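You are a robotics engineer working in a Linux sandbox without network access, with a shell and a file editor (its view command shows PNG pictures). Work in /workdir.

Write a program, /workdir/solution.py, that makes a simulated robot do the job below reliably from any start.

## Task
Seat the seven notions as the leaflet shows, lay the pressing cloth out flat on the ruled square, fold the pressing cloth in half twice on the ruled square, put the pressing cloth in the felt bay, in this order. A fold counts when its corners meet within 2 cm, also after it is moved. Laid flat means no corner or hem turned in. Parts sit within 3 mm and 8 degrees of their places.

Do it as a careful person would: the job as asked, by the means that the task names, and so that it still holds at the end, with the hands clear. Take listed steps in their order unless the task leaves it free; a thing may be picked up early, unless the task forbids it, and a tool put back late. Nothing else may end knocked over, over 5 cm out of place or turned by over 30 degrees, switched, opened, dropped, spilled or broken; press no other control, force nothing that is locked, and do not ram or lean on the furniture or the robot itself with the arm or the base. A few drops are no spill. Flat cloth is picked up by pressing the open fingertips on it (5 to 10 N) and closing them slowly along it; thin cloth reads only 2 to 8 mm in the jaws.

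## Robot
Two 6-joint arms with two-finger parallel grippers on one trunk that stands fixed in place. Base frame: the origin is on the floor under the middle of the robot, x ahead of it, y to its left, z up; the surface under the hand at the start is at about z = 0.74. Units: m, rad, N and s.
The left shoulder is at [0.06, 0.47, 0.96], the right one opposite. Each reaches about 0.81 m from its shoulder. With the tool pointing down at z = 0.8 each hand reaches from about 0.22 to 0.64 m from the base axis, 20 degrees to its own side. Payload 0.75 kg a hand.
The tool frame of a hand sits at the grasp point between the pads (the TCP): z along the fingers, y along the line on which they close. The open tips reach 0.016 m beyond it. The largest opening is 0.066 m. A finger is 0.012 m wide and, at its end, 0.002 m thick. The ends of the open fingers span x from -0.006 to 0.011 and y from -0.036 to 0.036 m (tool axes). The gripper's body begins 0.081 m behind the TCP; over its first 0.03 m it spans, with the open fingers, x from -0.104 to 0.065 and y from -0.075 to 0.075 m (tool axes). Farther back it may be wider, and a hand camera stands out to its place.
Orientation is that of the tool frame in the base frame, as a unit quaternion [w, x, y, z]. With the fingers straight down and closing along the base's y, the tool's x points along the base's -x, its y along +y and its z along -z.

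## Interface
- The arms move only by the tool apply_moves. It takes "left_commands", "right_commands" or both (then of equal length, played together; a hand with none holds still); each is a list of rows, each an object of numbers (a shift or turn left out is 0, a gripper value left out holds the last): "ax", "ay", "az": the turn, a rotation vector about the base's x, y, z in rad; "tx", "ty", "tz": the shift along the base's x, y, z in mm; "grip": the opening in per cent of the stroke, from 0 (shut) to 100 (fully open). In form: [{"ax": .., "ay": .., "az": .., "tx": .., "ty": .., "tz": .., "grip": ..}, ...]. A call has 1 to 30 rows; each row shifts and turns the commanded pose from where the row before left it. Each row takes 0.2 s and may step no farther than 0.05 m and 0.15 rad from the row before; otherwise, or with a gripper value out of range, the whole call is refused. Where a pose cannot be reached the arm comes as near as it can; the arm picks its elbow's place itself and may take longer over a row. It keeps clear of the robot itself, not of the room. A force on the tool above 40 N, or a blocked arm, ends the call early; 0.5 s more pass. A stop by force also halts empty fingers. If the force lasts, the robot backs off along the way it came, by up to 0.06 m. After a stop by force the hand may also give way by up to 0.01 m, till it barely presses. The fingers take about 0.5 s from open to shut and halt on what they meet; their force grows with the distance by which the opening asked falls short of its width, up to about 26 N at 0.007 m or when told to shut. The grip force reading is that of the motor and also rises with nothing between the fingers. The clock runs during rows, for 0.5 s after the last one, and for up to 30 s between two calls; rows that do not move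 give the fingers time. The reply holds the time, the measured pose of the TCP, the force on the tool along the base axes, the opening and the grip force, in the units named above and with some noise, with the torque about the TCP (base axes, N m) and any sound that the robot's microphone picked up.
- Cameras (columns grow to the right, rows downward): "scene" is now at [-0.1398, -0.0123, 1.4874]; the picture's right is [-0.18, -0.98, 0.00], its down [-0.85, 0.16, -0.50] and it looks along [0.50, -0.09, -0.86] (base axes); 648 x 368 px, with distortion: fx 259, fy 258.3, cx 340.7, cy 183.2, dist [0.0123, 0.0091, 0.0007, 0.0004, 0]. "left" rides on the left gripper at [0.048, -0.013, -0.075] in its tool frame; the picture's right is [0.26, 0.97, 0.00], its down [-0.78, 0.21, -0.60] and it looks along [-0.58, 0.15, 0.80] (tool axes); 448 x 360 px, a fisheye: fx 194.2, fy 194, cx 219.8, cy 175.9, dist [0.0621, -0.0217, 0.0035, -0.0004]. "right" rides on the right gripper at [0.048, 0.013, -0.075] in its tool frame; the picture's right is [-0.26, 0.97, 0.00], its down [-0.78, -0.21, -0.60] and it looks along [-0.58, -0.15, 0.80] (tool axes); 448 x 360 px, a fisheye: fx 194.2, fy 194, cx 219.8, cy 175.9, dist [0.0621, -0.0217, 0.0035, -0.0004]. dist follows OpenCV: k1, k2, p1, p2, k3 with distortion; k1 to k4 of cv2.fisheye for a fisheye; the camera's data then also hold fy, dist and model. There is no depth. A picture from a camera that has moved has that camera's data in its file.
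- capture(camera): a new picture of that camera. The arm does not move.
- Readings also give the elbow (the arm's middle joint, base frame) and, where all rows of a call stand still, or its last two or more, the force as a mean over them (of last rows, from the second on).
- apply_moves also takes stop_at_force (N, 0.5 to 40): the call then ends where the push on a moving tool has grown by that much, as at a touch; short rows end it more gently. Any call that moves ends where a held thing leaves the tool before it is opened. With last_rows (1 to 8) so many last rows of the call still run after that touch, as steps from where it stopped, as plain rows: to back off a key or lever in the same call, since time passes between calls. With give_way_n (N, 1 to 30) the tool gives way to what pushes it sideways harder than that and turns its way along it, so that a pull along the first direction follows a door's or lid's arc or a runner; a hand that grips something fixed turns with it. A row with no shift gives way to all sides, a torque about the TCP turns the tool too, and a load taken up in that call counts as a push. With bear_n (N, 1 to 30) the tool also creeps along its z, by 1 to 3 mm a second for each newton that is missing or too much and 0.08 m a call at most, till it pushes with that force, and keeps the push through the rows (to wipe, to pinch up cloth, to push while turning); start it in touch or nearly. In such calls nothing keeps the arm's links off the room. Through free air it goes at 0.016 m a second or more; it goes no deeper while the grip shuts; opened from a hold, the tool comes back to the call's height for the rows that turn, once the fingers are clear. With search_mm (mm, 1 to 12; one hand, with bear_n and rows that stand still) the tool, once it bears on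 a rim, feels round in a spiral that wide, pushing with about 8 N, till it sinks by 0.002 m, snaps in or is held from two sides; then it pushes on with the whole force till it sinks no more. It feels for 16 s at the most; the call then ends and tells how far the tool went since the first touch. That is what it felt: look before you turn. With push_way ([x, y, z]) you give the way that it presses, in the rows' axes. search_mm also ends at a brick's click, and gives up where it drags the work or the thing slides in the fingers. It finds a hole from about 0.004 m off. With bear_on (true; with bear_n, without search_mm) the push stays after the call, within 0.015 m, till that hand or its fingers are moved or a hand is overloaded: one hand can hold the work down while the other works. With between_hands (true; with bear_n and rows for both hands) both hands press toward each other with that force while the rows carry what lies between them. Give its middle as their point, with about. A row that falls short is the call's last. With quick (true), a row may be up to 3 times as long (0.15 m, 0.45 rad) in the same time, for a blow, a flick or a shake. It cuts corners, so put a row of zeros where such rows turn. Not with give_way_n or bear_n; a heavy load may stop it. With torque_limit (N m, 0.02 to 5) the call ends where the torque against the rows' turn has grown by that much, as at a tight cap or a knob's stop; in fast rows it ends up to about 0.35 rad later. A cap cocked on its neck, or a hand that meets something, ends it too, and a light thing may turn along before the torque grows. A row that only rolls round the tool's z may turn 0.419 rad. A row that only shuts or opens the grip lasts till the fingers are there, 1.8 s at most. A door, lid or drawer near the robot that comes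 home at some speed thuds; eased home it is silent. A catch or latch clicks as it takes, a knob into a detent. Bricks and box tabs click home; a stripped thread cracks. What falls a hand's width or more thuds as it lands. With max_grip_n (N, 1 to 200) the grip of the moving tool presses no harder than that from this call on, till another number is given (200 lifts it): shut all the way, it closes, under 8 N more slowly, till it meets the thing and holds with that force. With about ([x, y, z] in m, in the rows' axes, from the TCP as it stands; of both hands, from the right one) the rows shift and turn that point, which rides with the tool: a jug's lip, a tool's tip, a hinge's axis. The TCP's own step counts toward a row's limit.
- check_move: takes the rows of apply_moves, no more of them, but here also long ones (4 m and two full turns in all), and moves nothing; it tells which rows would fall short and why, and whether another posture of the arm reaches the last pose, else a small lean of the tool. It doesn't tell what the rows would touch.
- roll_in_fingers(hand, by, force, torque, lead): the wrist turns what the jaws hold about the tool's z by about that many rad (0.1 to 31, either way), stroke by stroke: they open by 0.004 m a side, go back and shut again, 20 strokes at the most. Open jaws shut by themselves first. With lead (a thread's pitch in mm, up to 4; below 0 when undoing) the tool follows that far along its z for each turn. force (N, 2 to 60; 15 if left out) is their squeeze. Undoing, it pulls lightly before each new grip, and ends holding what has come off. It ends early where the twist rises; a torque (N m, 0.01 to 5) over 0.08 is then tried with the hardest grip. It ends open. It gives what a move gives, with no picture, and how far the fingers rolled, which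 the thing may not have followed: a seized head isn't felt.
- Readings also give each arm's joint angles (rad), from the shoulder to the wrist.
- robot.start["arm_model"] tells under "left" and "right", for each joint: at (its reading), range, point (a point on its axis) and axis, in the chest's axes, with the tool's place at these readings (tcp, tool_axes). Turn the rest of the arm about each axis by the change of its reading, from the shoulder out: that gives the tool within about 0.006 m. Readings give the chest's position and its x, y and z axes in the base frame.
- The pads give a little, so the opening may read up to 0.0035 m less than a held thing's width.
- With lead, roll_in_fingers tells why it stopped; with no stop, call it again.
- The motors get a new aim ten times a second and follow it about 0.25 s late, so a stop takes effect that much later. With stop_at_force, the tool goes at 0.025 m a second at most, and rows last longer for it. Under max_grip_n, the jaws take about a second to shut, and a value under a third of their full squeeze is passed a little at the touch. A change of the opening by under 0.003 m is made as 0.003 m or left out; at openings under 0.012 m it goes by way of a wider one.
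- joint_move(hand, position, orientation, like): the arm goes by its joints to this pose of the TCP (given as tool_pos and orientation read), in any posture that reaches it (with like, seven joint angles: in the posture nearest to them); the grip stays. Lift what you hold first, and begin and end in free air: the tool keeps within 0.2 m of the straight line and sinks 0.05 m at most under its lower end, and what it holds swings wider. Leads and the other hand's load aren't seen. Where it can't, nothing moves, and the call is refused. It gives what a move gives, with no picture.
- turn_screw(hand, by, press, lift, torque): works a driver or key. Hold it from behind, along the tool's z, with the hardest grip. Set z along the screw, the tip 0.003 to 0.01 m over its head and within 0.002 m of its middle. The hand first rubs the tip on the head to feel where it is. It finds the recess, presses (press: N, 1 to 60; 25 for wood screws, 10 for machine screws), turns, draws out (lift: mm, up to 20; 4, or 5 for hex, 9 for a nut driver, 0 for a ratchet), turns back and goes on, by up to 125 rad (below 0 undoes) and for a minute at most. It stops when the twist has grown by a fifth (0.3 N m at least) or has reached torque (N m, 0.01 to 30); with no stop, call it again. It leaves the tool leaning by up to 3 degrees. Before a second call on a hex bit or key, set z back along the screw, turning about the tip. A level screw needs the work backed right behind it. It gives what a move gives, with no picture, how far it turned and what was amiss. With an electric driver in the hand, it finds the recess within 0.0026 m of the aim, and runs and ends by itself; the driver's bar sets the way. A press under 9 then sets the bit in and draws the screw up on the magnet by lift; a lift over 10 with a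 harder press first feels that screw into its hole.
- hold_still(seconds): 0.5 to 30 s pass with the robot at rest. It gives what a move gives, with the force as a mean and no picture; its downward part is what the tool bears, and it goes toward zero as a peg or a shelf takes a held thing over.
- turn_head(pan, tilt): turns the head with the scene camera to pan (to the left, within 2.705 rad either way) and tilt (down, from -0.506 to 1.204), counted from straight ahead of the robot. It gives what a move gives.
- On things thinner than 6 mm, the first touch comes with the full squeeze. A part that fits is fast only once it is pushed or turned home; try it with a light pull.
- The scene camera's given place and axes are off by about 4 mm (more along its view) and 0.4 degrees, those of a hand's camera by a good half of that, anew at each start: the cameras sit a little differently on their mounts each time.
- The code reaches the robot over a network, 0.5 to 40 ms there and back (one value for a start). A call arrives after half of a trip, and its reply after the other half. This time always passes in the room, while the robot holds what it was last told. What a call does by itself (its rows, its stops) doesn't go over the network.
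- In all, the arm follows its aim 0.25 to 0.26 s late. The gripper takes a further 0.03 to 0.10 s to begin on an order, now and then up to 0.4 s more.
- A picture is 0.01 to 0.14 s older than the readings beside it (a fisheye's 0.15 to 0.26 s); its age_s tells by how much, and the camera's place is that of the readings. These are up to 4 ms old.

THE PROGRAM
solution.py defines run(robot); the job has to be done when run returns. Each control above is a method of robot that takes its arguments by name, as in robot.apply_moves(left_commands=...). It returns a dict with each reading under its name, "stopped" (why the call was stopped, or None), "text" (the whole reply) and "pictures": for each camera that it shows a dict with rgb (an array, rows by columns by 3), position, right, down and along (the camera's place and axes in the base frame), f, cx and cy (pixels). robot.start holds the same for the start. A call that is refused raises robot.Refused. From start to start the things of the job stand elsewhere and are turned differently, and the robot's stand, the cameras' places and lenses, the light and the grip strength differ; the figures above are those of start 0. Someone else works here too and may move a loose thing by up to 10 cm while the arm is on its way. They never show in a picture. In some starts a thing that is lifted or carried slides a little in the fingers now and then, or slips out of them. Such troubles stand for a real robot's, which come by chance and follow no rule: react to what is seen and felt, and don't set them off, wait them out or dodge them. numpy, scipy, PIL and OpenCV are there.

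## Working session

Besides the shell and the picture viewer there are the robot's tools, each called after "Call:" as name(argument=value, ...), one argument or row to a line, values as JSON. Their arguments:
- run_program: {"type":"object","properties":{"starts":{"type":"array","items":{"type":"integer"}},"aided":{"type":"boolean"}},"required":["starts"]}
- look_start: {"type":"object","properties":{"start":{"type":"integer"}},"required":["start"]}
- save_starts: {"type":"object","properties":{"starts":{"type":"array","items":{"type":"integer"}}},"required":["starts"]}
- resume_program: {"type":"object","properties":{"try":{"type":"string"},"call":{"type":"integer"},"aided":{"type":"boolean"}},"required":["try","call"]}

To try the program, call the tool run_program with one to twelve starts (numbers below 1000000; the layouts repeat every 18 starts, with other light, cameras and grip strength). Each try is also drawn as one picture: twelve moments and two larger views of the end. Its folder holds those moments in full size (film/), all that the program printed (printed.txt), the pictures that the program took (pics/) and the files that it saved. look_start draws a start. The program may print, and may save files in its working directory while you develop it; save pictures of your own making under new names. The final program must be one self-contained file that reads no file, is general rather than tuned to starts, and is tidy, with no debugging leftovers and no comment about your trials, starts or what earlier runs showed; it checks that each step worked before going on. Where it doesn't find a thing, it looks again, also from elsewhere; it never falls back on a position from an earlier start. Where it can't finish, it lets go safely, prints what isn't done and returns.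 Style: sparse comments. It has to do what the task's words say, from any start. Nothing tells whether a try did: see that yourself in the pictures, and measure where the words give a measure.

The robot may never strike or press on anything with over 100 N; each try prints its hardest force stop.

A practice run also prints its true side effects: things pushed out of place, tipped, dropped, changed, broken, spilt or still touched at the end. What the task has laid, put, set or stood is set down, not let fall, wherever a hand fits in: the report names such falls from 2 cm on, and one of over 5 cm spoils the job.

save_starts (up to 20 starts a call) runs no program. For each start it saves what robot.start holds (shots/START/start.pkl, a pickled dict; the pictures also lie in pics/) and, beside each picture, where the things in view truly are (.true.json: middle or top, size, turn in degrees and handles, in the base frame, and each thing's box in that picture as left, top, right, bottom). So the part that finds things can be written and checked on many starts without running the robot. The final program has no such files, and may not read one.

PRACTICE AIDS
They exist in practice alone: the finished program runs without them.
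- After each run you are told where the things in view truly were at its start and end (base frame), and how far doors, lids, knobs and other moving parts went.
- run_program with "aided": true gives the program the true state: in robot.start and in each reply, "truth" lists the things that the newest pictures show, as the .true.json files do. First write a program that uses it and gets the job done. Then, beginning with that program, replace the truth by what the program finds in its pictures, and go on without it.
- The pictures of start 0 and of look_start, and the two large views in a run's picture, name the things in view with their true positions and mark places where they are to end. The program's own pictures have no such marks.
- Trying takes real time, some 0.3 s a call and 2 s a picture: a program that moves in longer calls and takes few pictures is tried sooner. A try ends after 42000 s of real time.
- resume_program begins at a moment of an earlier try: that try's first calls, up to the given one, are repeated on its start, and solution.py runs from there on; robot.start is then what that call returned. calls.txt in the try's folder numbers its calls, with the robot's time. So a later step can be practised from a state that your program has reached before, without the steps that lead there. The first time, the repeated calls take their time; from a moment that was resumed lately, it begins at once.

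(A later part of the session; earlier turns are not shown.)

```bash
cd /workdir && cat src/f_notions.py common.py devhook.py e49.py
```

```text
FLOOR = TABLE + 0.004
OVERHEAD = 0.835
# Places and yaws from the middle of the ruled square.
LOOKOUTS = {"left": [(-0.07, 0.32, 0.2, -0.2), (-0.07, 0.44, 0.2, -0.2), (0.02, 0.27, 0.2, -0.3), (-0.1, 0.33, 0.16, -0.9),
                     (-0.08, 0.17, 0.2, -0.6), (0.04, 0.24, 0.16, -0.3), (-0.1, 0.3, 0.16, 0.6), (0.0, 0.46, 0.17, 0.0)],
            "right": [(-0.08, -0.3, 0.19, 0.0), (-0.1, -0.25, 0.2, -0.5), (-0.08, -0.38, 0.2, 0.5), (-0.02, -0.3, 0.24, 0.0),
                      (-0.08, -0.1, 0.2, 0.3), (-0.08, 0.03, 0.2, 0.6), (0.03, -0.08, 0.2, 0.4)]}


def tray_solids(tray, notions):
    """The tray's walls and the things that stand on its board."""
    x, y = BAY_SIZE / 2
    walls = [([-x - 0.007, -y - 0.007], [-x, y + 0.007]), ([x, -y - 0.007], [x + 0.007, y + 0.007]),
             ([-x, -y - 0.007], [x, -y]), ([-x, y], [x, y + 0.007])]
    solids = [Solid(tray, BAY + np.r_[low, -BOARD], BAY + np.r_[high, 0.028]) for low, high in walls]
    for notion in notions:
        size = (notion.radius + 0.003, notion.height) if notion.seated else (0.003 if notion.thread else notion.radius + 0.005, notion.entry)
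        solids.append(post(tray(notion.seat), *size))
    return solids


def obstacles(rig, notions, but):
    others = [notion for notion in notions if notion is not but]
    loose = [notion.solid() for notion in others if not notion.seated and notion.pose is not None]
    return surroundings(rig) + loose + (tray_solids(rig.tray, others) if rig.tray else [])


def clear_look(rig, arm):
    view = look_on_mat(rig, arm)
    view.clear = in_clear(view)
    return view


def rise_to(arm, z):
    return arm.pose.shifted(UP * max(0, z - tip_of(arm)[2]))


def retreat(rig, arm):
    x, y, z, yaw = LOOKOUTS[arm.name][0]
    rig.go(arm, [rise_to(arm, OVERHEAD), arm.over(rig.mat([x, y, z]), yaw)], within=0.02)


def lookouts(rig, arm):
    for x, y, z, yaw in LOOKOUTS[arm.name]:
        rig.go(arm, [rise_to(arm, OVERHEAD), arm.over(rig.mat([x, y, z]), yaw)], within=0.02)
        yield


def find_notions(rig, notions):
    """Finds the loose notions, from more places while some are missing."""
    loose, views = [notion for notion in notions if not notion.seated], []
    plan = Plan((0.19, rig.mat.p[0] + 0.2), rig.mat.p[1] + np.array([-0.25, 0.62]), 0.0015, FLOOR - 0.001)
    for arm in rig.arms:
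        rig.let_go([arm], OPENING, 1)
        for _ in lookouts(rig, arm):
            views.append(clear_look(rig, arm))
            if len(views) < 3:
                continue
            taken = []
            for notion in sorted(loose, key=lambda notion: -notion.radius):
                poses = [pose for pose in sightings(notion, views, plan)
                         if all(length(pose.p - other.pose.p) > 0.8 * (other.radius + notion.radius) for other in taken)
                         and (not notion.thread or notion.wears_thread(views, pose) == notion.thread)]
                notion.pose = poses[0] if poses else None
                taken += [notion] * bool(poses)
            if len(taken) == len(loose):
                return retreat(rig, arm)
        retreat(rig, arm)


def spot(notion, view, within=0.02):
    """The notion's pose if the view shows it standing about where it was."""
    x, y, z = notion.pose.p
    plan = Plan((x - 0.04 - within, x + 0.04 + within), (y - 0.04 - within, y + 0.04 + within), 0.001, z)
    for pose in sightings(notion, [view], plan, 3):
        if length(pose.p - notion.pose.p) < within:
            return pose
    fit = notion.fit(view, view.clear, notion.pose, [0.003, 0.003, 0.001, 0, 0, 0], [6, 4, 2, 2])
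    return fit.pose if fit.shown > 0.7 and fit.share > 0.7 else None


def grasp(notion, foot, yaw, pitch, tips):
    """The hand's pose on the upright notion, with the fingertips that high above its foot."""
    R = tool_axes(yaw, pitch * heading(yaw)[:2])
    waist = max(notion.waist, tips + 0.005)
    return Pose(foot + UP * waist - R @ [0, 0, TIP - (waist - tips) / np.cos(pitch)], R)


def grasps(arm, notion, foot, solids, tips, margin, pitches=(0, -0.15, 0.15, -0.3, 0.3, -0.45, 0.45, -0.6)):
    """Ways to hold the notion at this place as cost, yaw and pitch, the easiest first."""
    options = []
    for pitch in pitches:
        for swing in np.radians(np.arange(-150, 151, 10)):
            pose = grasp(notion, foot, arm.outward(foot) + swing, pitch, tips)
            room = clearance(pose, 2 * (notion.radius + margin), solids)
            if arm.reaches(pose) and room > 0:
                options.append((0.1 * swing ** 2 + 2 * abs(pitch) + 3 * max(0, 1 - room / 0.012) ** 2, arm.outward(foot) + swing, pitch))
        if options and min(options)[0] < 0.3:
            break
    return sorted(options)


def holds(arm, notion):
    return 1.45 * notion.radius - 0.002 < arm.width < 2 * notion.radius + 0.003


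def check_hold(arm, notion, view):
    """Measures how the notion sits between the fingers; False if it is not there."""
    if not holds(arm, notion):
        return False
    hand, clear = view.pose * view.mount.inverse(), np.ones_like(view.clear)
    fit = notion.fit(view, clear, hand * notion.hold, [0.002, 0.0005, 0.002, 0.002, notion.height / 2, 0], [5, 3, 2, 2])
    if fit.share < 0.75:
        fits = [notion.fit(view, clear, hand * notion.hold * Pose([x, 0, z], turn([0, tilt, 0])), [0.004, 0.0005, 0.004, 0.002, 0.1, 0], [8, 5, 3, 2])
                for x, z, tilt in lattice([-0.004, 0, 0.004], [0.005, 0, -0.005, -0.01], [-0.2, 0, 0.2])]
        fit = max([fit] + fits, key=lambda other: other.share + 0.08 * (other is fit))
    if fit.share > 0.5:
        notion.hold = hand.inverse() * fit.pose
    notion.pose = hand * notion.hold
    notion.fitted = fit
    return True


def holding(notion, foot, yaw, R=np.eye(3)):
    """The hand's pose that stands the held notion at this place."""
    return Pose(foot, R @ turn(UP * yaw)) * notion.hold.inverse()


def pick_up(rig, arm, notion, choose, tips):
    """choose() gives the yaw and pitch for the notion's present place."""
    for _ in range(3):
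        way = choose()
        if way is None:
            return False
        pose = grasp(notion, notion.pose.p, *way, tips)
        rig.go(arm, [rise_to(arm, OVERHEAD), pose.shifted(UP * (OVERHEAD - notion.pose.p[2] - tips))], width=OPENING)
        seen = spot(notion, clear_look(rig, arm))
        if seen is None:
            return False
        moved, notion.pose = length(seen.p - notion.pose.p), seen
        if moved < 0.005:
            break
    pose, opening = grasp(notion, notion.pose.p, *way, tips), min(2 * notion.radius + 0.014, OPENING)
    rig.go(arm, pose.shifted(UP * (notion.height - tips + 0.008)), 0.015, opening, 0.001)
    if rig.go(arm, pose, 0.008, opening, 0.001):
        rig.grip({arm: 2 * notion.radius - 0.003}, 4)
        rig.grip({arm: 0.0}, 2)
        notion.hold = arm.pose.inverse() * flat_pose(*notion.pose.p[:2], way[0], notion.pose.p[2])
        notion.hold.p[1] = 0
        rig.move({arm: arm.pose.shifted(UP * 0.015)}, 0.008)
        if check_hold(arm, notion, clear_look(rig, arm)):
            return True
    rig.let_go([arm], opening)
    rig.go(arm, rise_to(arm, OVERHEAD), 0.02)
    return False


def carry(rig, arm, notion, goal, solids):
    """Takes the held notion to above the goal, no higher than what lies between asks for."""
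    points = np.concatenate([hand_points(arm.width), notion.hold(notion.points)])
    for level in np.arange(max((goal * notion.hold).p[2], TABLE + 0.022), 0.84, 0.01):
        route = [pose.shifted(UP * max(0, level - (pose * notion.hold).p[2])) for pose in (arm.pose, goal)]
        if all(solid.gap(arm.between(*route, t)(points)) > 0.008 for t in np.linspace(0, 1, 25) for solid in solids if solid is not PLATFORM):
            break
    return rig.go(arm, route, 0.022, within=0.002) and holds(arm, notion)


def release(rig, arm, notion):
    rig.grip({arm: arm.width + 0.003}, 3)
    rig.let_go([arm], 2 * notion.radius + 0.009, 2)
    rig.move({arm: [arm.pose.shifted(UP * (notion.height + 0.004)), rise_to(arm, max(OVERHEAD, tip_of(arm)[2] + notion.height + 0.01))]}, 0.012)


def hand_over(rig, notion, notions):
    """The left hand stands the notion on the ruled square, where the right one reaches it."""
    arm, solids = rig.left, obstacles(rig, notions, notion)
    tips = max(notion.tips, 0.01)

    def choose():
        options = grasps(arm, notion, notion.pose.p, solids, tips, 0.007)
        return options[0][1:] if options else None

    return pick_up(rig, arm, notion, choose, tips) and stand_at_relay(rig, arm, notion, solids)


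def look_at_tray(rig, notions, held=None):
    """The tray as the right camera has it now, which also checks what the hand holds."""
    view = clear_look(rig, rig.right)
    if held and not check_hold(rig.right, held, view):
        return None
    hidden = [held.pose(held.points)] if held else []
    if rig.tray:
        hidden += [rig.tray(notion.seat + notion.points) for notion in notions if notion.seated]
    return see_tray(view, rig.tray, hidden)


def find_tray(rig, notions, held=None):
    for _ in lookouts(rig, rig.right):
        tray = look_at_tray(rig, notions, held)
        if tray:
            rig.tray = flat_pose(*tray.p[:2], bearing(tray.R[:, 0]), TABLE + BOARD)
            return
    raise Failed("the fitting tray was not found")


def off_seat(rig, notion, notions):
    """Where the held notion's foot is from its seat and how much it tilts, with the seat's place; None if unseen."""
    tray = look_at_tray(rig, notions, notion)
    if tray is None:
        return None
    seat = tray(notion.seat)
    rig.tray = flat_pose(0, 0, bearing(tray.R[:, 0]), TABLE + BOARD)
    rig.tray.p[:2] = (seat - rig.tray(notion.seat))[:2]
    return notion.pose.p - seat, length(np.cross(notion.pose.R[:, 2], tray.R[:, 2])), seat


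def line_up(rig, notion, notions, yaw, aim):
    for _ in range(5):
        seen = off_seat(rig, notion, notions)
        if seen is None:
            return None
        off, tilt, seat = seen
        print("   off", (1e3 * off).round(1), round(np.degrees(tilt), 1), (1e3 * notion.hold.p).round(1), round(notion.fitted.share, 2))
        if length((off - aim)[:2]) > 0.015:
            return None
        if length((off - aim)[:2]) < 0.0006 and abs((off - aim)[2]) < 0.004:
            break
        rig.go(rig.right, holding(notion, seat + aim, yaw), 0.008, within=0.0005)
    return seat


def insert(rig, notion, notions, yaw):
    """Lowers the notion onto its seat; where it catches on the way in, it is tried a little aside."""
    arm = rig.right
    for aside in [np.zeros(3)] * 2 + list(0.0013 * heading(np.array([0, 2, 1, 3]) * np.pi / 2)):
        seat = line_up(rig, notion, notions, yaw, aside + UP * (notion.entry + 0.006))
        if seat is None:
            return False
        rig.move({arm: holding(notion, seat + aside + UP * (notion.entry - 0.005), yaw)}, 0.0025)
        seen = off_seat(rig, notion, notions)
        if seen is None:
            return False
        off, tilt, seat = seen
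        print("   in ", (1e3 * off).round(1), round(np.degrees(tilt), 1), (1e3 * notion.hold.p).round(1), round(notion.fitted.share, 2), arm.force)
        if off[2] < notion.entry - 0.0025 and length(off[:2]) < 0.003 and tilt < 0.09:
            rig.move({arm: holding(notion, seat, yaw)}, 0.004)
            print("   down", (1e3 * ((arm.pose * notion.hold).p - seat)).round(1), arm.force)
            return True
        rig.move({arm: arm.pose.shifted(UP * (notion.entry + 0.006 - off[2]))}, 0.005)
    return False


def sits_home(rig, notion, notions):
    view = clear_look(rig, rig.right)
    tray = see_tray(view, rig.tray, [rig.tray(other.seat + other.points) for other in notions if other.seated]) or rig.tray
    fit = notion.fit(view, view.clear, tray * Pose(notion.seat, np.eye(3)), [0.002, 0.002, 0.003, 0.05, 0.05, 0], [5, 3, 2, 2])
    off = tray.local(fit.pose([0, 0, notion.height / 2])) - notion.seat - UP * notion.height / 2
    print("   home", (1e3 * off).round(1), round(np.degrees(length(np.cross(fit.pose.R[:, 2], tray.R[:, 2]))), 1), round(fit.share, 2))
    return fit.share > 0.5 and length(off[:2]) < 0.003 and off[2] < 0.003


def seat_notion(rig, notion, notions):
    arm, solids = rig.right, obstacles(rig, notions, notion)
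    _, yaw, pitch = grasps(arm, notion, rig.tray(notion.seat), solids, notion.tips, 0.005)[0]

    def choose():
        options = grasps(arm, notion, notion.pose.p, solids, notion.tips, 0.007, [pitch])
        return options[0][1:] if options else None

    if not pick_up(rig, arm, notion, choose, notion.tips):
        return False
    above = holding(notion, rig.tray(notion.seat) + UP * (notion.entry + 0.008), yaw)
    if not carry(rig, arm, notion, above, solids + [Solid(rig.tray, [-0.18, -0.125, -BOARD], [0.18, 0.125, 0.03])]):
        return False
    if not insert(rig, notion, notions, yaw):
        return False
    release(rig, arm, notion)
    notion.seated = True
    notion.seated = sits_home(rig, notion, notions)
    return notion.seated


def relay_place(rig):
    return np.array([max(0.31, rig.mat.p[0] - 0.15), min(0.0, rig.mat.p[1] + 0.15), TABLE])


def stand_at_relay(rig, arm, notion, solids):
    yaw, lean = yaw_and_lean(arm.pose.R)
    place, options = relay_place(rig), None
    while not options:
        options = grasps(arm, notion, place, solids, 0.01, 0.007, [lean @ heading(yaw)[:2]])
        place = place if options else place + 0.02 * unit([0.3, arm.side, 0])
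    yaw = options[0][1]
    if not carry(rig, arm, notion, holding(notion, place + UP * 0.01, yaw), solids):
        return False
    if not check_hold(arm, notion, clear_look(rig, arm)):
        return False
    rig.go(arm, holding(notion, place + UP * 0.006, yaw), 0.01, within=0.002)
    rig.move({arm: holding(notion, place - UP * 0.0005, yaw)}, 0.003)
    release(rig, arm, notion)
    notion.pose = Pose(place, np.eye(3))
    return True


def seat_notions(rig):
    notions = the_notions()
    find_tray(rig, notions)
    for notion in notions:
        for _ in range(6):
            if notion.pose is None:
                find_notions(rig, notions)
            if notion.pose is None:
                break
            arm = rig.right if length(rig.right.lean_to_reach(notion.pose.p + UP * 0.03)) == 0 else rig.left
            done = seat_notion(rig, notion, notions) if arm is rig.right else hand_over(rig, notion, notions)
            if not done and holds(arm, notion):
                find_tray(rig, notions, notion) if arm is rig.right else None
                done = stand_at_relay(rig, arm, notion, obstacles(rig, notions, notion))
            retreat(rig, arm)
            if notion.seated:
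                break
            if not done:
                notion.pose = None
        if not notion.seated:
            raise Failed(f"the {notion.name} could not be seated")
import sys
_scene=Rig.scene; _lom=look_on_mat
def _tag(): 
    f=sys._getframe(2)
    return f.f_code.co_name+'<'+f.f_back.f_code.co_name
def _s(rig):
    v=_scene(rig); keep('scene '+_tag(),v); return v
Rig.scene=_s
def look_on_mat(rig,arm):
    v=_lom(rig,arm); keep(arm.name[0].upper()+' '+_tag(),v,sure=v.sure); return v
def DEV(tag,cams=''):
    keep(tag,_scene(RIG)); t=SPY.truth.get('pressing cloth')
    for a in RIG.arms:
        if a.name[0] in cams: keep(a.name[0].upper()+' '+tag,RIG.look(a))
    if t: print(SPY.n,tag,(1e3*(np.array(t['own_corners'])-SPY.truth['ruled square']['top'])).round().astype(int).tolist(),t['lies_open'],t['top_z'],[a.width for a in RIG.arms])
def resume(robot):
    rig=Rig(robot); restore(rig,STATE); _scene(rig)
    return rig,rig.left,rig.right
def begin(robot):
    rig=Rig(robot); L,R=rig.arms
    rig.park(L,R); calibrate_scene(rig); calibrate_arm(rig,R); rig.park(R); calibrate_arm(rig,L); mark(rig,'calibrated')
    return rig,L,R
def run(robot): devrun(robot,body)
_pinch=pinch; PICS=False
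def pinch(rig,poses,*a,**k):
    r=_pinch(rig,poses,*a,**k)
    for arm,pose in poses.items():
        y,l=yaw_and_lean(pose.R)
        print(SPY.n,'pinch',arm.name,(1e3*rig.mat.local(pose([0,0,TIP]))).round(),'yaw',round(np.degrees(y)),'lean',round(np.degrees(length(l))),'drift',(1e3*(arm.pose.p-pose.p)).round(),'w',arm.width,r)
        if PICS: keep(arm.name[0].upper()+' pinched',rig.look(arm))
    return r
def tip_pose(arm,p,yaw=None,margin=0.0):
    lean=arm.lean_to_reach(p+UP*TIP,REACH-margin)
    R=tool_axes(arm.outward(p) if yaw is None else yaw,lean)
    return Pose(p-R@[0.001,0,TIP]+UP*0.005*np.sin(length(lean)),R)
def put(rig,arm,pose,load,width=0.0):
    rig.move({arm:[arm.pose.shifted(UP*np.clip(0.82-arm.pose.p[2],0,1)),pose.shifted(UP*0.06),pose.shifted(UP*0.025)]},0.03,{arm:width})
    rig.settle({arm:pose.shifted(UP*0.025)},0.002,3)
    rig.play({arm:[pose.shifted(UP*z) for z in (0.018,0.01,0.004,0.001,0,0)]},loads=np.array([0,0,0,0,0.5,1])*load)
def closeup(rig,arm,p,tag):
    pose=arm.over(at_height(p,0.82)-0.02*heading(arm.outward(p)))
    rig.go(arm,[arm.pose.shifted(UP*np.clip(0.82-arm.pose.p[2],0,1)),pose],width=OPENING,within=0.01); v=look_on_mat(rig,arm); LOG[-1]['tag']=tag; LOG[-1]['spot']=p
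    t=SPY.truth['pressing cloth']; C=(1e3*(np.array(t['own_corners'])-SPY.truth['ruled square']['top'])).round().astype(int)
    print(SPY.n,tag,C[np.argmin(length(C-1e3*rig.mat.local(p)))].tolist(),t['lies_open'])
def wipe(rig,arm,a,b,load,width=0.0,yaw=None):
    put(rig,arm,tip_pose(arm,a,yaw),load,width)
    n=int(length(b-a)/0.006)
    ok=rig.play({arm:[tip_pose(arm,p,yaw) for p in np.linspace(a,b,n)]},loads=load)
    rig.move({arm:arm.pose.shifted(UP*0.05)},0.02)
def flick(rig,arm,a,out,yaw,load=4):
    put(rig,arm,tip_pose(arm,a,yaw),load,0.014)
    w=np.linspace(0.014,0.066,12)
    rig.play({arm:[tip_pose(arm,a+out*(x-0.014)/2,yaw) for x in w]},{arm:w},loads=load)
    rig.move({arm:arm.pose.shifted(UP*0.05)},0.02)
def own(rig,i=None):
    C=np.array(SPY.truth['pressing cloth']['own_corners'])-SPY.truth['ruled square']['top']+rig.mat.p
    return C if i is None else C[i]
def sides(rig):
    C=own(rig); return (1e3*length((C-np.roll(C,-1,0))[:,:2])).round().tolist()
WATCH=set()
def watch(name,cams=''):
    f=globals()[name]
    def g(*a,**k):
        r=f(*a,**k); DEV('mid '+name,cams)
        print('      tips',[(1e3*RIG.mat.local(tip_of(x))).round().astype(int).tolist() for x in RIG.arms]); return r
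    globals()[name]=g
_tip=ClothMap.tip
def loud_tips():
    def t(s,c,w):
        r=_tip(s,c,w)
        if s.view.fisheye: print('   tip',None if r is None else (1e3*s.mat.local(r)[:2]).round().tolist(),s.view.sure)
        return r
    ClothMap.tip=t
def gaps(rig):
    C=own(rig); print('gaps',{f'{i}{j}':(round(1e3*length((C[i]-C[j])[:2])),round(1e3*length(C[i]-C[j]))) for i,j in itertools.combinations(range(4),2) if length(C[i]-C[j])<0.12})
def mm(p): return (1e3*RIG.mat.local(p)).round().astype(int).tolist()
def loud_loads():
    f=Rig.play
    def g(s,paths,grips=None,loads=0.0,**k):
        r=f(s,paths,grips,loads,**k)
        if np.any(loads):
            print('   load',[(a.name[0],mm(P[0]([0,0,TIP])),mm(P[-1]([0,0,TIP])),(1e3*(tip_of(a)-P[-1]([0,0,TIP]))).round(1).tolist(),a.force.tolist()) for a,P in paths.items()])
        return r
    Rig.play=g
def watchm(cls,name,cams=''):
    f=getattr(cls,name)
    def g(*a,**k):
        r=f(*a,**k); DEV('mid '+name,cams)
        print('      tips',[mm(tip_of(x)) for x in RIG.arms],r); return r
    setattr(cls,name,g)
_sq=ClothMap.square_corner
def loud_square():
    def t(s,*a):
        r=_sq(s,*a)
        if s.view.fisheye: print('   square',mm(a[0].p)[:2],None if r is None else (mm(r.p)[:2],mm(r.tip)[:2]),s.view.sure)
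        return r
    ClothMap.square_corner=t
def loud_crease(rig,c,tag):
    print('  ',tag,[mm(p)[:2] for p in c.ends.values()],[(int(np.degrees(yaw_and_lean(p.R)[0])),int(np.degrees(length(yaw_and_lean(p.R)[1])))) for p in c.poses.values()])
    hover(rig,c.poses); [look_on_mat(rig,a) for a in rig.arms]
    c.take(); DEV('shut'); c.hang(); DEV('hanging'); keep('held',rig.look(rig.right)); c.lay(); rig.park(*rig.arms); DEV('laid'); gaps(rig); mark(rig,tag)
import pickle, traceback, time
np.set_printoptions(precision=4,suppress=True,linewidth=170)
LOG=[]; RIG=None
_init=Rig.__init__
def _spy_init(s,r):
    global RIG
    _init(s,r); RIG=s
Rig.__init__=_spy_init
class Spy:
    def __init__(s,r): s.r=r; s.start=r.start; s.Refused=r.Refused; s.n=0; s.truth={}; s.note(r.start); s.clock=0
    def note(s,rep):
        for t in rep.get('truth',None) or []: s.truth[t['name']]=t
    def __getattr__(s,k):
        f=getattr(s.r,k)
        def g(**kw):
            rep=f(**kw); s.n+=1; s.note(rep); s.clock=rep.get('clock',s.clock)
            if k!='check_move' and (rep['stopped'] or 'out of reach' in rep['text']):
                print('   [call',s.n,'stop]',rep['stopped'],[l[:150] for l in rep['text'].split('\n') if 'out of reach' in l])
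            if 'sound' in rep['text'] or 'heard' in rep['text']: print('   [call',s.n,']',[l[:150] for l in rep['text'].split('\n') if 'sound' in l or 'heard' in l])
            return rep
        return g
def keep(tag,view,**extra):
    v=copy.copy(view); d=dict(tag=tag,scale=0.85,mat=None if RIG is None or RIG.mat is None else (RIG.mat.p,RIG.mat.R),call=SPY.n,jpg=cv2.imencode('.png',np.clip(v.rgb*0.85,0,255).round().astype(np.uint8))[1].tobytes(),p=v.pose.p,R=v.pose.R,focal=v.focal,centre=v.centre,dist=v.dist,fisheye=v.fisheye,truth=copy.deepcopy(SPY.truth),**extra)
    if hasattr(v,'mount'): d['mount']=(v.mount.p,v.mount.R); d['opening']=v.opening
    LOG.append(d)
def state(rig):
    return dict(mat=(rig.mat.p.tolist(),rig.mat.R.tolist()),fix=(rig.scene_fix.p.tolist(),rig.scene_fix.R.tolist()),gains={k:v.tolist() for k,v in rig.gains.items()},arms=[(a.errors.tolist(),a.doubt.tolist(),a.mount_error.tolist()) for a in rig.arms])
def restore(rig,s):
    rig.mat=Pose(*s['mat']); rig.scene_fix=Pose(*s['fix']); rig.gains.update({k:np.array(v) for k,v in s.get('gains',{}).items()})
    for a,(e,d,m) in zip(rig.arms,s['arms']): a.errors=np.array(e); a.doubt=np.array(d); a.mount_error=np.array(m); a.pose=a.true(a.q)
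STATES={}
def mark(rig,tag):
    STATES[SPY.n]=state(rig); print('== call',SPY.n,'t',SPY.clock,tag)
def devrun(robot,body):
    global SPY
    SPY=Spy(robot)
    try: body(SPY)
    except Exception: print(traceback.format_exc()[-1500:])
    pickle.dump((LOG,STATES),open('log.pkl','wb'))
def where(n):
    t=SPY.truth[[k for k in SPY.truth if k.endswith(n.name) or k==n.name.replace(' ',' cotton ')][0]]
    return np.array(t['centre'])-SPY.truth['ruled square']['top']+RIG.mat.p-UP*n.height/2,t
_ch=check_hold
def check_hold(arm,n,view):
    r=_ch(arm,n,view); LOG[-1].update(tag='hand '+n.name,name=n.name,hold=(n.hold.p,n.hold.R))
    if not r or n.fitted.share<0.7: print(SPY.n,'hold',arm.name[0],r,arm.width,(1e3*n.hold.p).round(1),round(n.fitted.share,2) if r else '',(1e3*(n.pose.p-where(n)[0])).round(1),where(n)[1]['tilt'])
    return r
_st=Rig.settle
def settle(s,goals,within=0.001,tries=8):
    n=SPY.n; r=_st(s,goals,within,tries)
    if SPY.n-n>3: print('   settle',SPY.n,SPY.n-n,within,[(a.pose.twist_to(g)*1e3).round(1).tolist() for a,g in goals.items()],sys._getframe(2).f_code.co_name)
    return r
Rig.settle=settle
def loud(name):
    f=globals()[name]
    def g(rig,n,*a):
        r=f(rig,n,*a)
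        if name=='seat_notion': LOG[-1]['tag']='seated '+n.name
        if not r or name=='seat_notion': p,t=where(n); print(SPY.n,name,n.name,r,(1e3*(p-rig.tray(n.seat))).round(1),t['tilt']); STATES[SPY.n]=state(rig)
        return r
    globals()[name]=g
loud('seat_notion'); loud('hand_over')
def body(robot):
    rig,L,R=begin(robot) if 'STATE' not in globals() else resume(robot)
    seat_notions(rig); rig.park(L,R); mark(rig,'seated')
```

View /workdir/start0/pics/000_scene.png

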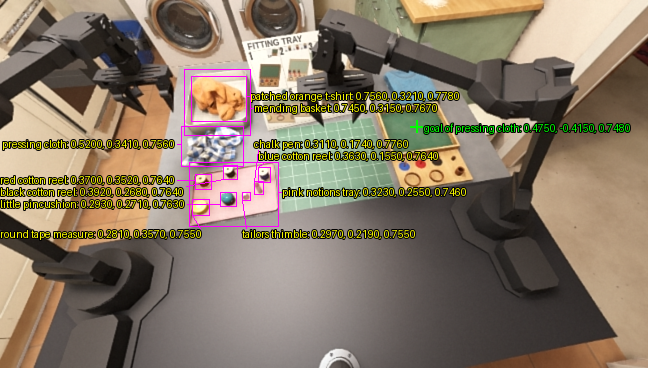

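```bash
cd /workdir && cat src/d_cloth_sight.py src/g_cloth.py
```

```text
CLOTH = 0.3
CHECK = CLOTH / 8
BAND = 0.0165


def tints(rgb):
    """How green and how blue each pixel is, whatever its brightness."""
    r, g, b = np.moveaxis(rgb, -1, 0)
    level = (r + g + b) / 3 + 10
    return (g - (r + b) / 2) / level, (b - r) / level


def soft_step(x, width):
    return 0.5 + 0.5 * np.tanh(x / width)


def stripes(u, width):
    """1 on the gingham's blue bands; u runs from a hem that begins with a white one."""
    return soft_step(BAND / 2 - np.abs(wrap(u + BAND / 2, CHECK)), width)


def find_checks(view, mat):
    """Where the cloth's blue checks lie, on the ruled square or off it."""
    plan = Plan(mat.p[0] + np.array([-0.25, 0.3]), mat.p[1] + np.array([-0.5, 0.7]), 0.003, TABLE + 0.008)
    rgb = plan.draw(view, blur(view.rgb, 0.6))
    blue, level = tints(rgb)[1].astype(np.float32), rgb.mean(-1)
    blue = np.where(level > 0.4 * np.median(level), np.maximum(blue, 0), 0).astype(np.float32)
    checks = (cv2.morphologyEx(blue, cv2.MORPH_TOPHAT, disc(6)) > 0.17) & (blue > 0.22)
    checks &= cv2.dilate(level, disc(5)) > 1.1 * np.median(level)
    count, parts = cv2.connectedComponents(cv2.dilate(checks.astype(np.uint8), disc(6)))
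    spots = cv2.connectedComponents(checks.astype(np.uint8))[1]
    votes = [0] + [len(np.unique(spots[checks & (parts == i)])) for i in range(1, count)]
    return plan.points[checks & (parts == np.argmax(votes))] if max(votes) >= 6 else None


class Corner:
    """Where two hems meet; blue tells for each whether it begins with a blue band."""

    def __init__(self, p, hems, blue=(0, 0), misfit=0.0):
        self.p, self.hems, self.blue, self.misfit = p, hems, blue, misfit
        self.inward = unit(unit(hems).sum(0))
        self.tip = p

    @property
    def short(self):
        return (self.tip - self.p) @ self.inward

    def moved_to(self, tip):
        return self if tip is None else Corner(tip - 0.002 * self.inward, self.hems)

    def next_to(self, other):
        return (sum(self.blue) + sum(other.blue)) % 2 == 1


class ClothMap:
    """The cloth on the ruled square, seen from above."""

    def __init__(self, view, mat, cell=0.0015):
        self.view, self.mat = view, mat
        self.plan = plan = Plan(mat.p[0] + np.array([-0.24, 0.24]), mat.p[1] + np.array([-0.25, 0.25]), cell, TABLE + 0.001)
        rgb = plan.draw(view, blur(view.rgb, 0.5))
        green, blue = tints(rgb)
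        level = rgb.mean(-1)
        self.on_mat = (np.abs(mat.local(plan.points)[..., :2]) < MAT / 2 - 0.003).all(-1)
        bare = self.on_mat & (green > 0.11) & (level > 50)
        bright, tint = (np.median(level[bare]), np.median(green[bare])) if bare.sum() > 100 else (150, 0.16)
        self.seen = cv2.erode((level > 0.42 * bright).astype(np.uint8), disc(2)) > 0
        unruled = cv2.morphologyEx(np.where(self.seen, green, 0).astype(np.float32), cv2.MORPH_CLOSE, disc(2))
        self.cover = np.clip((0.75 - unruled / tint) / 0.55, 0, 1)
        self.blue = np.clip(blue * self.cover, -0.1, 1).astype(np.float32)
        checks = (self.blue > 0.25) & self.seen & (self.cover > 0.5)
        beyond = cv2.dilate(checks.astype(np.uint8), disc(int(0.02 / cell))) > 0
        mask = np.where(self.on_mat, self.cover > 0.5, beyond) & self.seen
        count, parts = cv2.connectedComponents(cv2.morphologyEx(mask.astype(np.uint8), cv2.MORPH_OPEN, disc(2)))
        votes = np.bincount(parts[checks & self.on_mat], minlength=count) * (np.arange(count) > 0)
        self.mask = ndimage.binary_fill_holes((votes > 0.15 * votes.max())[parts])
        self.area = self.mask.sum() * cell ** 2
        self.layers = np.dstack([self.cover, self.blue, self.seen, self.seen & self.on_mat]).astype(np.float32)
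        rim = self.mask & ~ndimage.binary_erosion(self.mask)
        self.rim = plan.points[rim & ndimage.binary_erosion(self.seen & self.on_mat, iterations=2)]
        self.enclosed = len(self.rim) / max(rim.sum(), 1)

    def sheet(self):
        """The four corners of spread or folded cloth: near left, near right, far right, far left."""
        if self.area < 0.012:
            return None
        box = cv2.boxPoints(cv2.minAreaRect((1e3 * self.plan.points[self.mask][:, :2]).astype(np.float32))) / 1e3
        box = np.c_[box, np.full(4, self.plan.z)]
        box = box[np.argsort([(bearing(self.mat.R.T @ (p - box.mean(0))) - np.pi / 2) % (2 * np.pi) for p in box])]
        guesses = [Corner(p, unit([box[(i + 1) % 4] - p, box[i - 1] - p]), misfit=np.inf) for i, p in enumerate(box)]
        return [self.square_corner(guess) or guess for guess in guesses]

    def square_corner(self, guess, start=0.035):
        """Where the hems near a guessed corner would meet, and the tip that the cloth has there."""
        p, hems = guess.p, unit(guess.hems)
        for band in (0.04, 0.02, 0.012):
            along = np.linalg.solve(hems[:, :2].T, (self.rim - p)[:, :2].T)
            lines = []
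            for u, v in (along, along[::-1]):
                near = (u > start) & (u < start + 0.08) & (np.abs(v) < band) & (v < u - 0.01)
                if near.sum() < 8 or np.ptp(u[near]) < 0.02:
                    return None
                slope = np.cov(u[near], v[near])[0, 1] / (np.var(u[near]) + 0.007 ** 2)
                lines.append((slope, v[near].mean() - slope * u[near].mean()))
            (a, b), (c, d) = lines
            p = p + np.linalg.solve([[1, -c], [-a, 1]], [d, b]) @ hems
            hems = unit(np.array([[1, a], [c, 1]]) @ hems)
        corner = Corner(p, hems)
        corner.tip = self.tip(corner, 0.07)
        return None if corner.tip is None else corner

    def tip(self, corner, within):
        """The outline's outermost point near a corner."""
        near = self.rim[length(self.rim - corner.p) < within]
        depth = near @ corner.inward
        return near[depth < depth.min() + 0.002].mean(0) if len(near) > 5 else None

    def corners(self, near=None, within=np.inf):
        found = []
        reach = int(0.02 / self.plan.cell)
        for outline in cv2.findContours(self.mask.astype(np.uint8), cv2.RETR_EXTERNAL, cv2.CHAIN_APPROX_NONE)[0]:
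            points = self.plan.point(outline[:, 0])
            a, b = unit(np.roll(points, reach, 0) - points), unit(np.roll(points, -reach, 0) - points)
            sharp = ndimage.gaussian_filter1d((a * b).sum(1), 2, mode="wrap")
            inside = sample(self.mask.astype(np.float32), self.plan.index(points + 0.008 * unit(a + b))) > 0.5
            for i in np.flatnonzero((sharp == ndimage.maximum_filter1d(sharp, reach, mode="wrap")) & (sharp > -0.55) & inside):
                if near is None or length(points[i] - near) < within:
                    found.append(self.match(points[i], unit(a[i] + b[i])))
        return sorted((c for c in found if c.misfit < 1.5), key=lambda c: c.misfit)

    def match(self, p, inward):
        """Fits the gingham's corner patterns to the outline's point p and keeps the best."""
        u, v = np.meshgrid(*[np.arange(-0.009, 0.056, 0.003)] * 2)
        weight = np.exp(-(np.maximum(u, 0) ** 2 + np.maximum(v, 0) ** 2) / (2 * 0.035 ** 2))
        soft = np.clip(1.0 * length(p - self.view.pose.p) / self.view.focal[0], 0.002, 0.004)
        wedge = soft_step(u, soft) * soft_step(v, soft)
        inner = weight * soft_step(u - 0.002, 0.001) * soft_step(v - 0.002, 0.001)
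        angles = bearing(inward) + np.array([np.pi / 4, -np.pi / 4])

        def frame(x):
            return p - 0.002 * inward + np.r_[x[:2] * 0.005, 0], heading(angles + 0.15 * x[2:4]) * (1 + 0.07 * x[4:, None])

        def misses(x, pattern):
            origin, hems = frame(x)
            cover, blue, seen, known = np.moveaxis(sample(self.layers, self.plan.index(
                origin + u[..., None] * hems[0] + v[..., None] * hems[1])), -1, 0)
            w = inner * seen + 1e-6
            blue, pattern = (z - np.average(z, weights=w) for z in (blue, pattern))
            blue, pattern = (z / np.sqrt((w * z * z).sum() + 1e-4) for z in (blue, pattern))
            outline = np.where(known > 0.5, cover - wedge, 0.25) * np.sqrt(weight / weight.sum()) * 5
            return np.r_[outline.ravel(), (1.3 * np.sqrt(w) * (blue - pattern)).ravel(), 0.1 * x]

        best = None
        for blue in itertools.product((0, 1), repeat=2):
            a, b = (stripes(z - BAND * k, soft) for z, k in zip((u, v), blue))
            x, cost = descend(lambda x: misses(x, a * b + 0.2 * (a + b)), np.zeros(6))
            if best is None or cost < best.misfit:
                best = Corner(*frame(x), blue, cost)
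        return best
INSET = 0.022
HALF_HOLD = 0.125


def surroundings(rig):
    leaflet = rig.mat * Pose([MAT[0] / 2, 0, 0], turn([0, 0.35, 0]))
    return [PLATFORM, Solid(leaflet, [0, -0.24, 0], [0.05, 0.26, 0.29])] + rig.fixtures


def touching(p, yaw, lean):
    """The pose in which both fingertips touch the level of p, on either side of it."""
    R = tool_axes(yaw, lean * heading(yaw)[:2])
    return Pose(p - R @ [0.001, 0, TIP] + UP * 0.005 * abs(np.sin(lean)), R)


def pinch_pose(arm, p, ridge, width, solids, stray=0.45):
    """The easiest pose that pinches up a ridge through p, with its cost; None if there is none."""
    ridge = arm.outward(p) + wrap(ridge - arm.outward(p), np.pi)
    options = sorted(((lean ** 2 + 3 * off ** 2 + 0.1 * (ridge + off - arm.outward(p)) ** 2, ridge + off, lean)
                      for off in np.linspace(-stray, stray, 7) for lean in np.radians(np.arange(-19, 39, 3.8))))
    for cost, yaw, lean in options:
        pose = touching(p, yaw, lean)
        if arm.reaches(pose) and clearance(pose, width, solids) > 0.005:
            pose.cost = cost
            return pose
    return None


def corner_pose(arm, corner, solids):
    return pinch_pose(arm, at_height(corner.p + INSET * corner.inward, TABLE), bearing(corner.inward), 0.05, solids)


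def holds_cloth(arm):
    return 0.0007 < arm.width < 0.012


def press(rig, poses, widths, load=6.5):
    above = {arm: pose.shifted(UP * 0.008) for arm, pose in poses.items()}
    rig.move({arm: [pose.shifted(UP * 0.03), pose] for arm, pose in above.items()}, 0.02, widths)
    rig.settle(above, 0.0015, 4)
    return rig.play({arm: [pose.shifted(UP * z) for z in (0.005, 0.002, 0, 0, 0)] for arm, pose in poses.items()},
                    loads=np.array([0, 0, 0, 0.5, 1]) * load)


def gather(rig, poses, width, load=6.5, pace=0.006):
    """Shuts the fingers along the cloth under pressure, which a stopped call takes off."""
    press(rig, poses, dict.fromkeys(poses, width), load)
    for _ in range(6):
        if rig.grip(dict.fromkeys(poses, 0.0), int(max(arm.width for arm in poses) / pace) + 1):
            return
        rig.play({arm: [arm.pose.shifted(UP * (pose.p[2] - arm.pose.p[2]))] * 2 for arm, pose in poses.items()}, loads=load)


def pinch(rig, poses, width, by=0.02):
    gather(rig, poses, width)
    rig.move({arm: arm.pose.shifted(UP * by) for arm in poses}, 0.008)
    return all(holds_cloth(arm) for arm in poses)


def survey(rig):
    rig.park(*rig.arms)
    rig.pause()
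    return ClothMap(rig.scene(), rig.mat)


def hover(rig, poses, width=OPENING):
    """Takes the hands to where their cameras have these poses' fingertips in clear view."""
    routes = {}
    for arm, pose in poses.items():
        spot = pose.shifted(UP * 0.075)
        routes[arm] = [arm.pose.shifted(UP * np.clip(0.86 - arm.pose.p[2], 0, 0.2)), spot.shifted(UP * 0.05), spot]
    rig.move(routes, 0.035, dict.fromkeys(poses, width))


def corner_near(rig, arm, p, within=0.03):
    corners = ClothMap(look_on_mat(rig, arm), rig.mat, 0.001).corners(p, within)
    return corners[0] if corners else None


def fingertip(arm, p, yaw=None):
    """The pose in which the shut fingers end at p."""
    lean = arm.lean_to_reach(p + UP * TIP) - np.clip((0.26 - p[0]) / 0.04, 0, 1) * np.array([0.25, 0])
    R = tool_axes(arm.outward(p) if yaw is None else yaw, lean)
    return Pose(p - R @ [0.001, 0, TIP] + UP * 0.005 * np.sin(length(lean)), R)


def can_touch(arm, p):
    return length(arm.lean_to_reach(p + UP * TIP)) < 0.6 and p[0] > 0.21


def put_finger(rig, arm, p, load=6.0):
    pose = fingertip(arm, p)
    rig.go(arm, [arm.pose.shifted(UP * np.clip(0.84 - arm.pose.p[2], 0, 0.2)), pose.shifted(UP * 0.08),
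                 pose.shifted(UP * 0.03)], width=0.0, within=0.003)
    return rig.play({arm: [pose.shifted(UP * z) for z in (0.022, 0.012, 0.005, 0.001, 0, 0)]},
                    loads=np.array([0, 0, 0, 0, 0.5, 1]) * load)


def stroke(rig, arm, route, load=6.0, step=0.012):
    points = np.concatenate([np.linspace(a, b, int(length(b - a) / step) + 2)[1:] for a, b in zip(route, route[1:])])
    poses = [fingertip(arm, p) for p in itertools.takewhile(lambda p: can_touch(arm, p), points)]
    return bool(poses) and rig.play({arm: poses}, loads=load)


def lift(rig, *arms, by=0.05):
    rig.move({arm: arm.pose.shifted(UP * by) for arm in arms}, 0.02)


def slide(rig, route):
    """Draws the cloth along under a fingertip, with the arm that gets farthest and pulls rather than pushes."""
    def ease(arm):
        points = np.linspace(route[0], route[-1], 12)
        reached = len(list(itertools.takewhile(lambda p: can_touch(arm, p), points)))
        return reached - length(arm.lean_to_reach(route[-1] + UP * TIP))

    arm = max(rig.arms, key=ease)
    if can_touch(arm, route[0]):
        rig.park(*(other for other in rig.arms if other is not arm))
        if put_finger(rig, arm, route[0]):
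            stroke(rig, arm, route)
        lift(rig, arm)


def shift_cloth(rig, local, shift):
    """Slides the cloth, known by points on it in the mat's frame, by its leading side."""
    across = np.abs((local - local.mean(0)) @ [shift[1], -shift[0]]) / length(shift)
    depth = local @ unit(shift)
    lane = across < max(0.03, across.min() + 0.01)
    start = local[lane & (depth > depth[lane].max() - 0.025)].mean(0) - 0.008 * unit(shift)
    end = np.clip(start + shift, [-0.17, 2 * rig.cloth_y - 0.17], [0.16, 0.2])
    gate = [[0.09, 0.15]] if start[1] > 0.22 else []
    slide(rig, [rig.mat([x, y, 0]) for x, y in [start] + gate + [end]])


def bring_onto_mat(rig, middle, within):
    for _ in range(8):
        cloth = survey(rig)
        checks = find_checks(cloth.view, rig.mat)
        if checks is not None:
            local = rig.mat.local(checks)[:, :2]
            shift = np.add(middle, [0, rig.cloth_y]) - (local.min(0) + local.max(0)) / 2
            if length(shift) < within:
                return cloth
            shift_cloth(rig, local, shift * (1 + 0.015 / length(shift)))
    raise Failed("the cloth could not be brought onto the ruled square")


def held_at(rig, x, z, inward, half=HALF_HOLD):
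    """Both hands with a hem, x ahead of the middle of the ruled square and z above it.

    inward is the angle from the x axis at which the diagonals run into the cloth from the held corners.
    """
    poses = {}
    for arm in rig.arms:
        p = rig.mat([x, rig.cloth_y + arm.side * half, z])
        lean = arm.lean_to_reach(p + UP * 0.01, REACH + 0.005)
        lean = lean if length(lean) > 0.25 else 0.25 * heading(arm.outward(p))[:2]
        yaw = arm.outward(p) + np.clip(wrap(arm.twist - arm.side * inward - arm.outward(p)), -1.6, 1.6)
        R = tool_axes(yaw, lean)
        poses[arm] = Pose(p - R @ [0, 0, TIP - 0.004], R)
    return poses


def carry_hem(rig, stations, step=0.018):
    stations = [held_at(rig, *station) for station in stations]
    return rig.move({arm: [station[arm] for station in stations] for arm in rig.arms}, step)


def choose_pair(rig, corners):
    """Two neighbouring corners for the left and right hand, and the shift that brings both within reach."""
    solids, options = surroundings(rig), []
    shifts = sorted(lattice(*[np.arange(-0.09, 0.091, 0.03)] * 2, [0]), key=length)
    for pair in itertools.permutations(corners[:4], 2):
        a, b = pair
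        if length(a.p - b.p) > CLOTH + 0.015 or a.p[1] < b.p[1] - 0.04:
            continue
        for shift in shifts:
            moved = [Corner(corner.p + shift, corner.hems) for corner in pair]
            if length(shift) and any((np.abs(rig.mat.local(c.p)[:2]) > MAT / 2 - 0.02).any() for c in moved):
                continue
            poses = [corner_pose(arm, corner, solids) for arm, corner in zip(rig.arms, moved)]
            if None not in poses:
                cost = a.misfit + b.misfit + poses[0].cost + poses[1].cost + 0.7 * (not a.next_to(b)) + 6 * length(shift)
                options.append((cost, a, b, shift))
                break
    return min(options, key=lambda option: option[0])[1:] if options else None


def take_corner(rig, arm, corner, solids):
    for _ in range(4):
        pose = corner_pose(arm, corner, solids) or arm.over(at_height(corner.p, TABLE + TIP))
        hover(rig, {arm: pose})
        seen = corner_near(rig, arm, corner.p, 0.09)
        if seen is None:
            return False
        moved, corner = length(seen.p - corner.p), seen
        pose = corner_pose(arm, corner, solids)
        if moved > 0.035:
            continue
        if pose is None:
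            return False
        if pinch(rig, {arm: pose}, 0.05):
            arm.twist = yaw_and_lean(pose.R)[0] - bearing(corner.inward)
            return True
    return False


def take_two_corners(rig, a, b):
    """Takes the corners one after the other; the first is lifted aside to make room for the other hand."""
    orders = []
    for (first, own), (second, other) in itertools.permutations(zip(rig.arms, (a, b))):
        aside = other.p + 0.235 * unit(unit(own.p - other.p) + [0, 1.2 * first.side, 0])
        if length(a.p - b.p) > 0.235 and a.p[1] - b.p[1] > 0.19:
            aside = own.p
        orders.append((length(aside - rig.mat.p), first, own, aside, second, other))
    _, first, own, aside, second, other = min(orders, key=lambda order: order[0])
    if not take_corner(rig, first, own, surroundings(rig)):
        return False
    if aside is not own.p:
        yaw = yaw_and_lean(first.pose.R)[0]
        rig.move({first: [first.over(p + UP * 0.06, yaw) for p in (own.p, aside)]}, 0.015)
    return take_corner(rig, second, other, surroundings(rig) + hand_solids(first.pose)) and holds_cloth(first)


def lay_out(rig, way):
    inward = np.pi / 2 + way * np.pi / 4
    x = np.clip(rig.mat.local((rig.left.pose.p + rig.right.pose.p) / 2)[0], -0.1, 0.05)
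    if not carry_hem(rig, [(x, 0.12, inward, 0.12), (x, 0.31, inward), (-way * 0.19, 0.30, inward)]):
        return False
    rig.pause(1.0)
    path = [(-0.19, 0.27), (-0.1, 0.225), (0.0, 0.14), (0.1, 0.03), (0.135, 0.01)]
    return carry_hem(rig, [(way * x, z, inward) for x, z in path], 0.014)


def draw_along(rig, paths):
    """Presses shut fingertips on the cloth and takes it along these paths."""
    starts = {arm: path[0] for arm, path in paths.items()}
    hover(rig, starts, 0.0)
    done = press(rig, starts, dict.fromkeys(starts, 0.0)) and rig.play(paths, loads=6.0)
    lift(rig, *paths)
    return done


def cloth_place(rig):
    """Where the spread cloth is to lie: on the ruled square, with its corners in reach."""
    return rig.mat * flat_pose(max(0.412 - rig.mat.p[0], -0.012), rig.cloth_y, 0, 0)


def square_up(rig, corners):
    """Draws the spread cloth to its place by the two corners that lead."""
    place = cloth_place(rig)
    shifts = place(CLOTH / 2 * np.array([[-1, 1, 0], [-1, -1, 0], [1, -1, 0], [1, 1, 0]])) - [c.p for c in corners]
    shifts[:, 1:] = shifts[:, 1].mean(), 0
    paths = {}
    for arm, near, far in zip(rig.arms, (0, 1), (3, 2)):
        lead = far if shifts[near, 0] > 0 else near
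        spot, shift = corners[lead].p + 0.05 * corners[lead].inward, shifts[near] * 1.1
        paths[arm] = [fingertip(arm, spot + shift * t) for t in np.linspace(0, 1, 8)]
    return draw_along(rig, paths)
```

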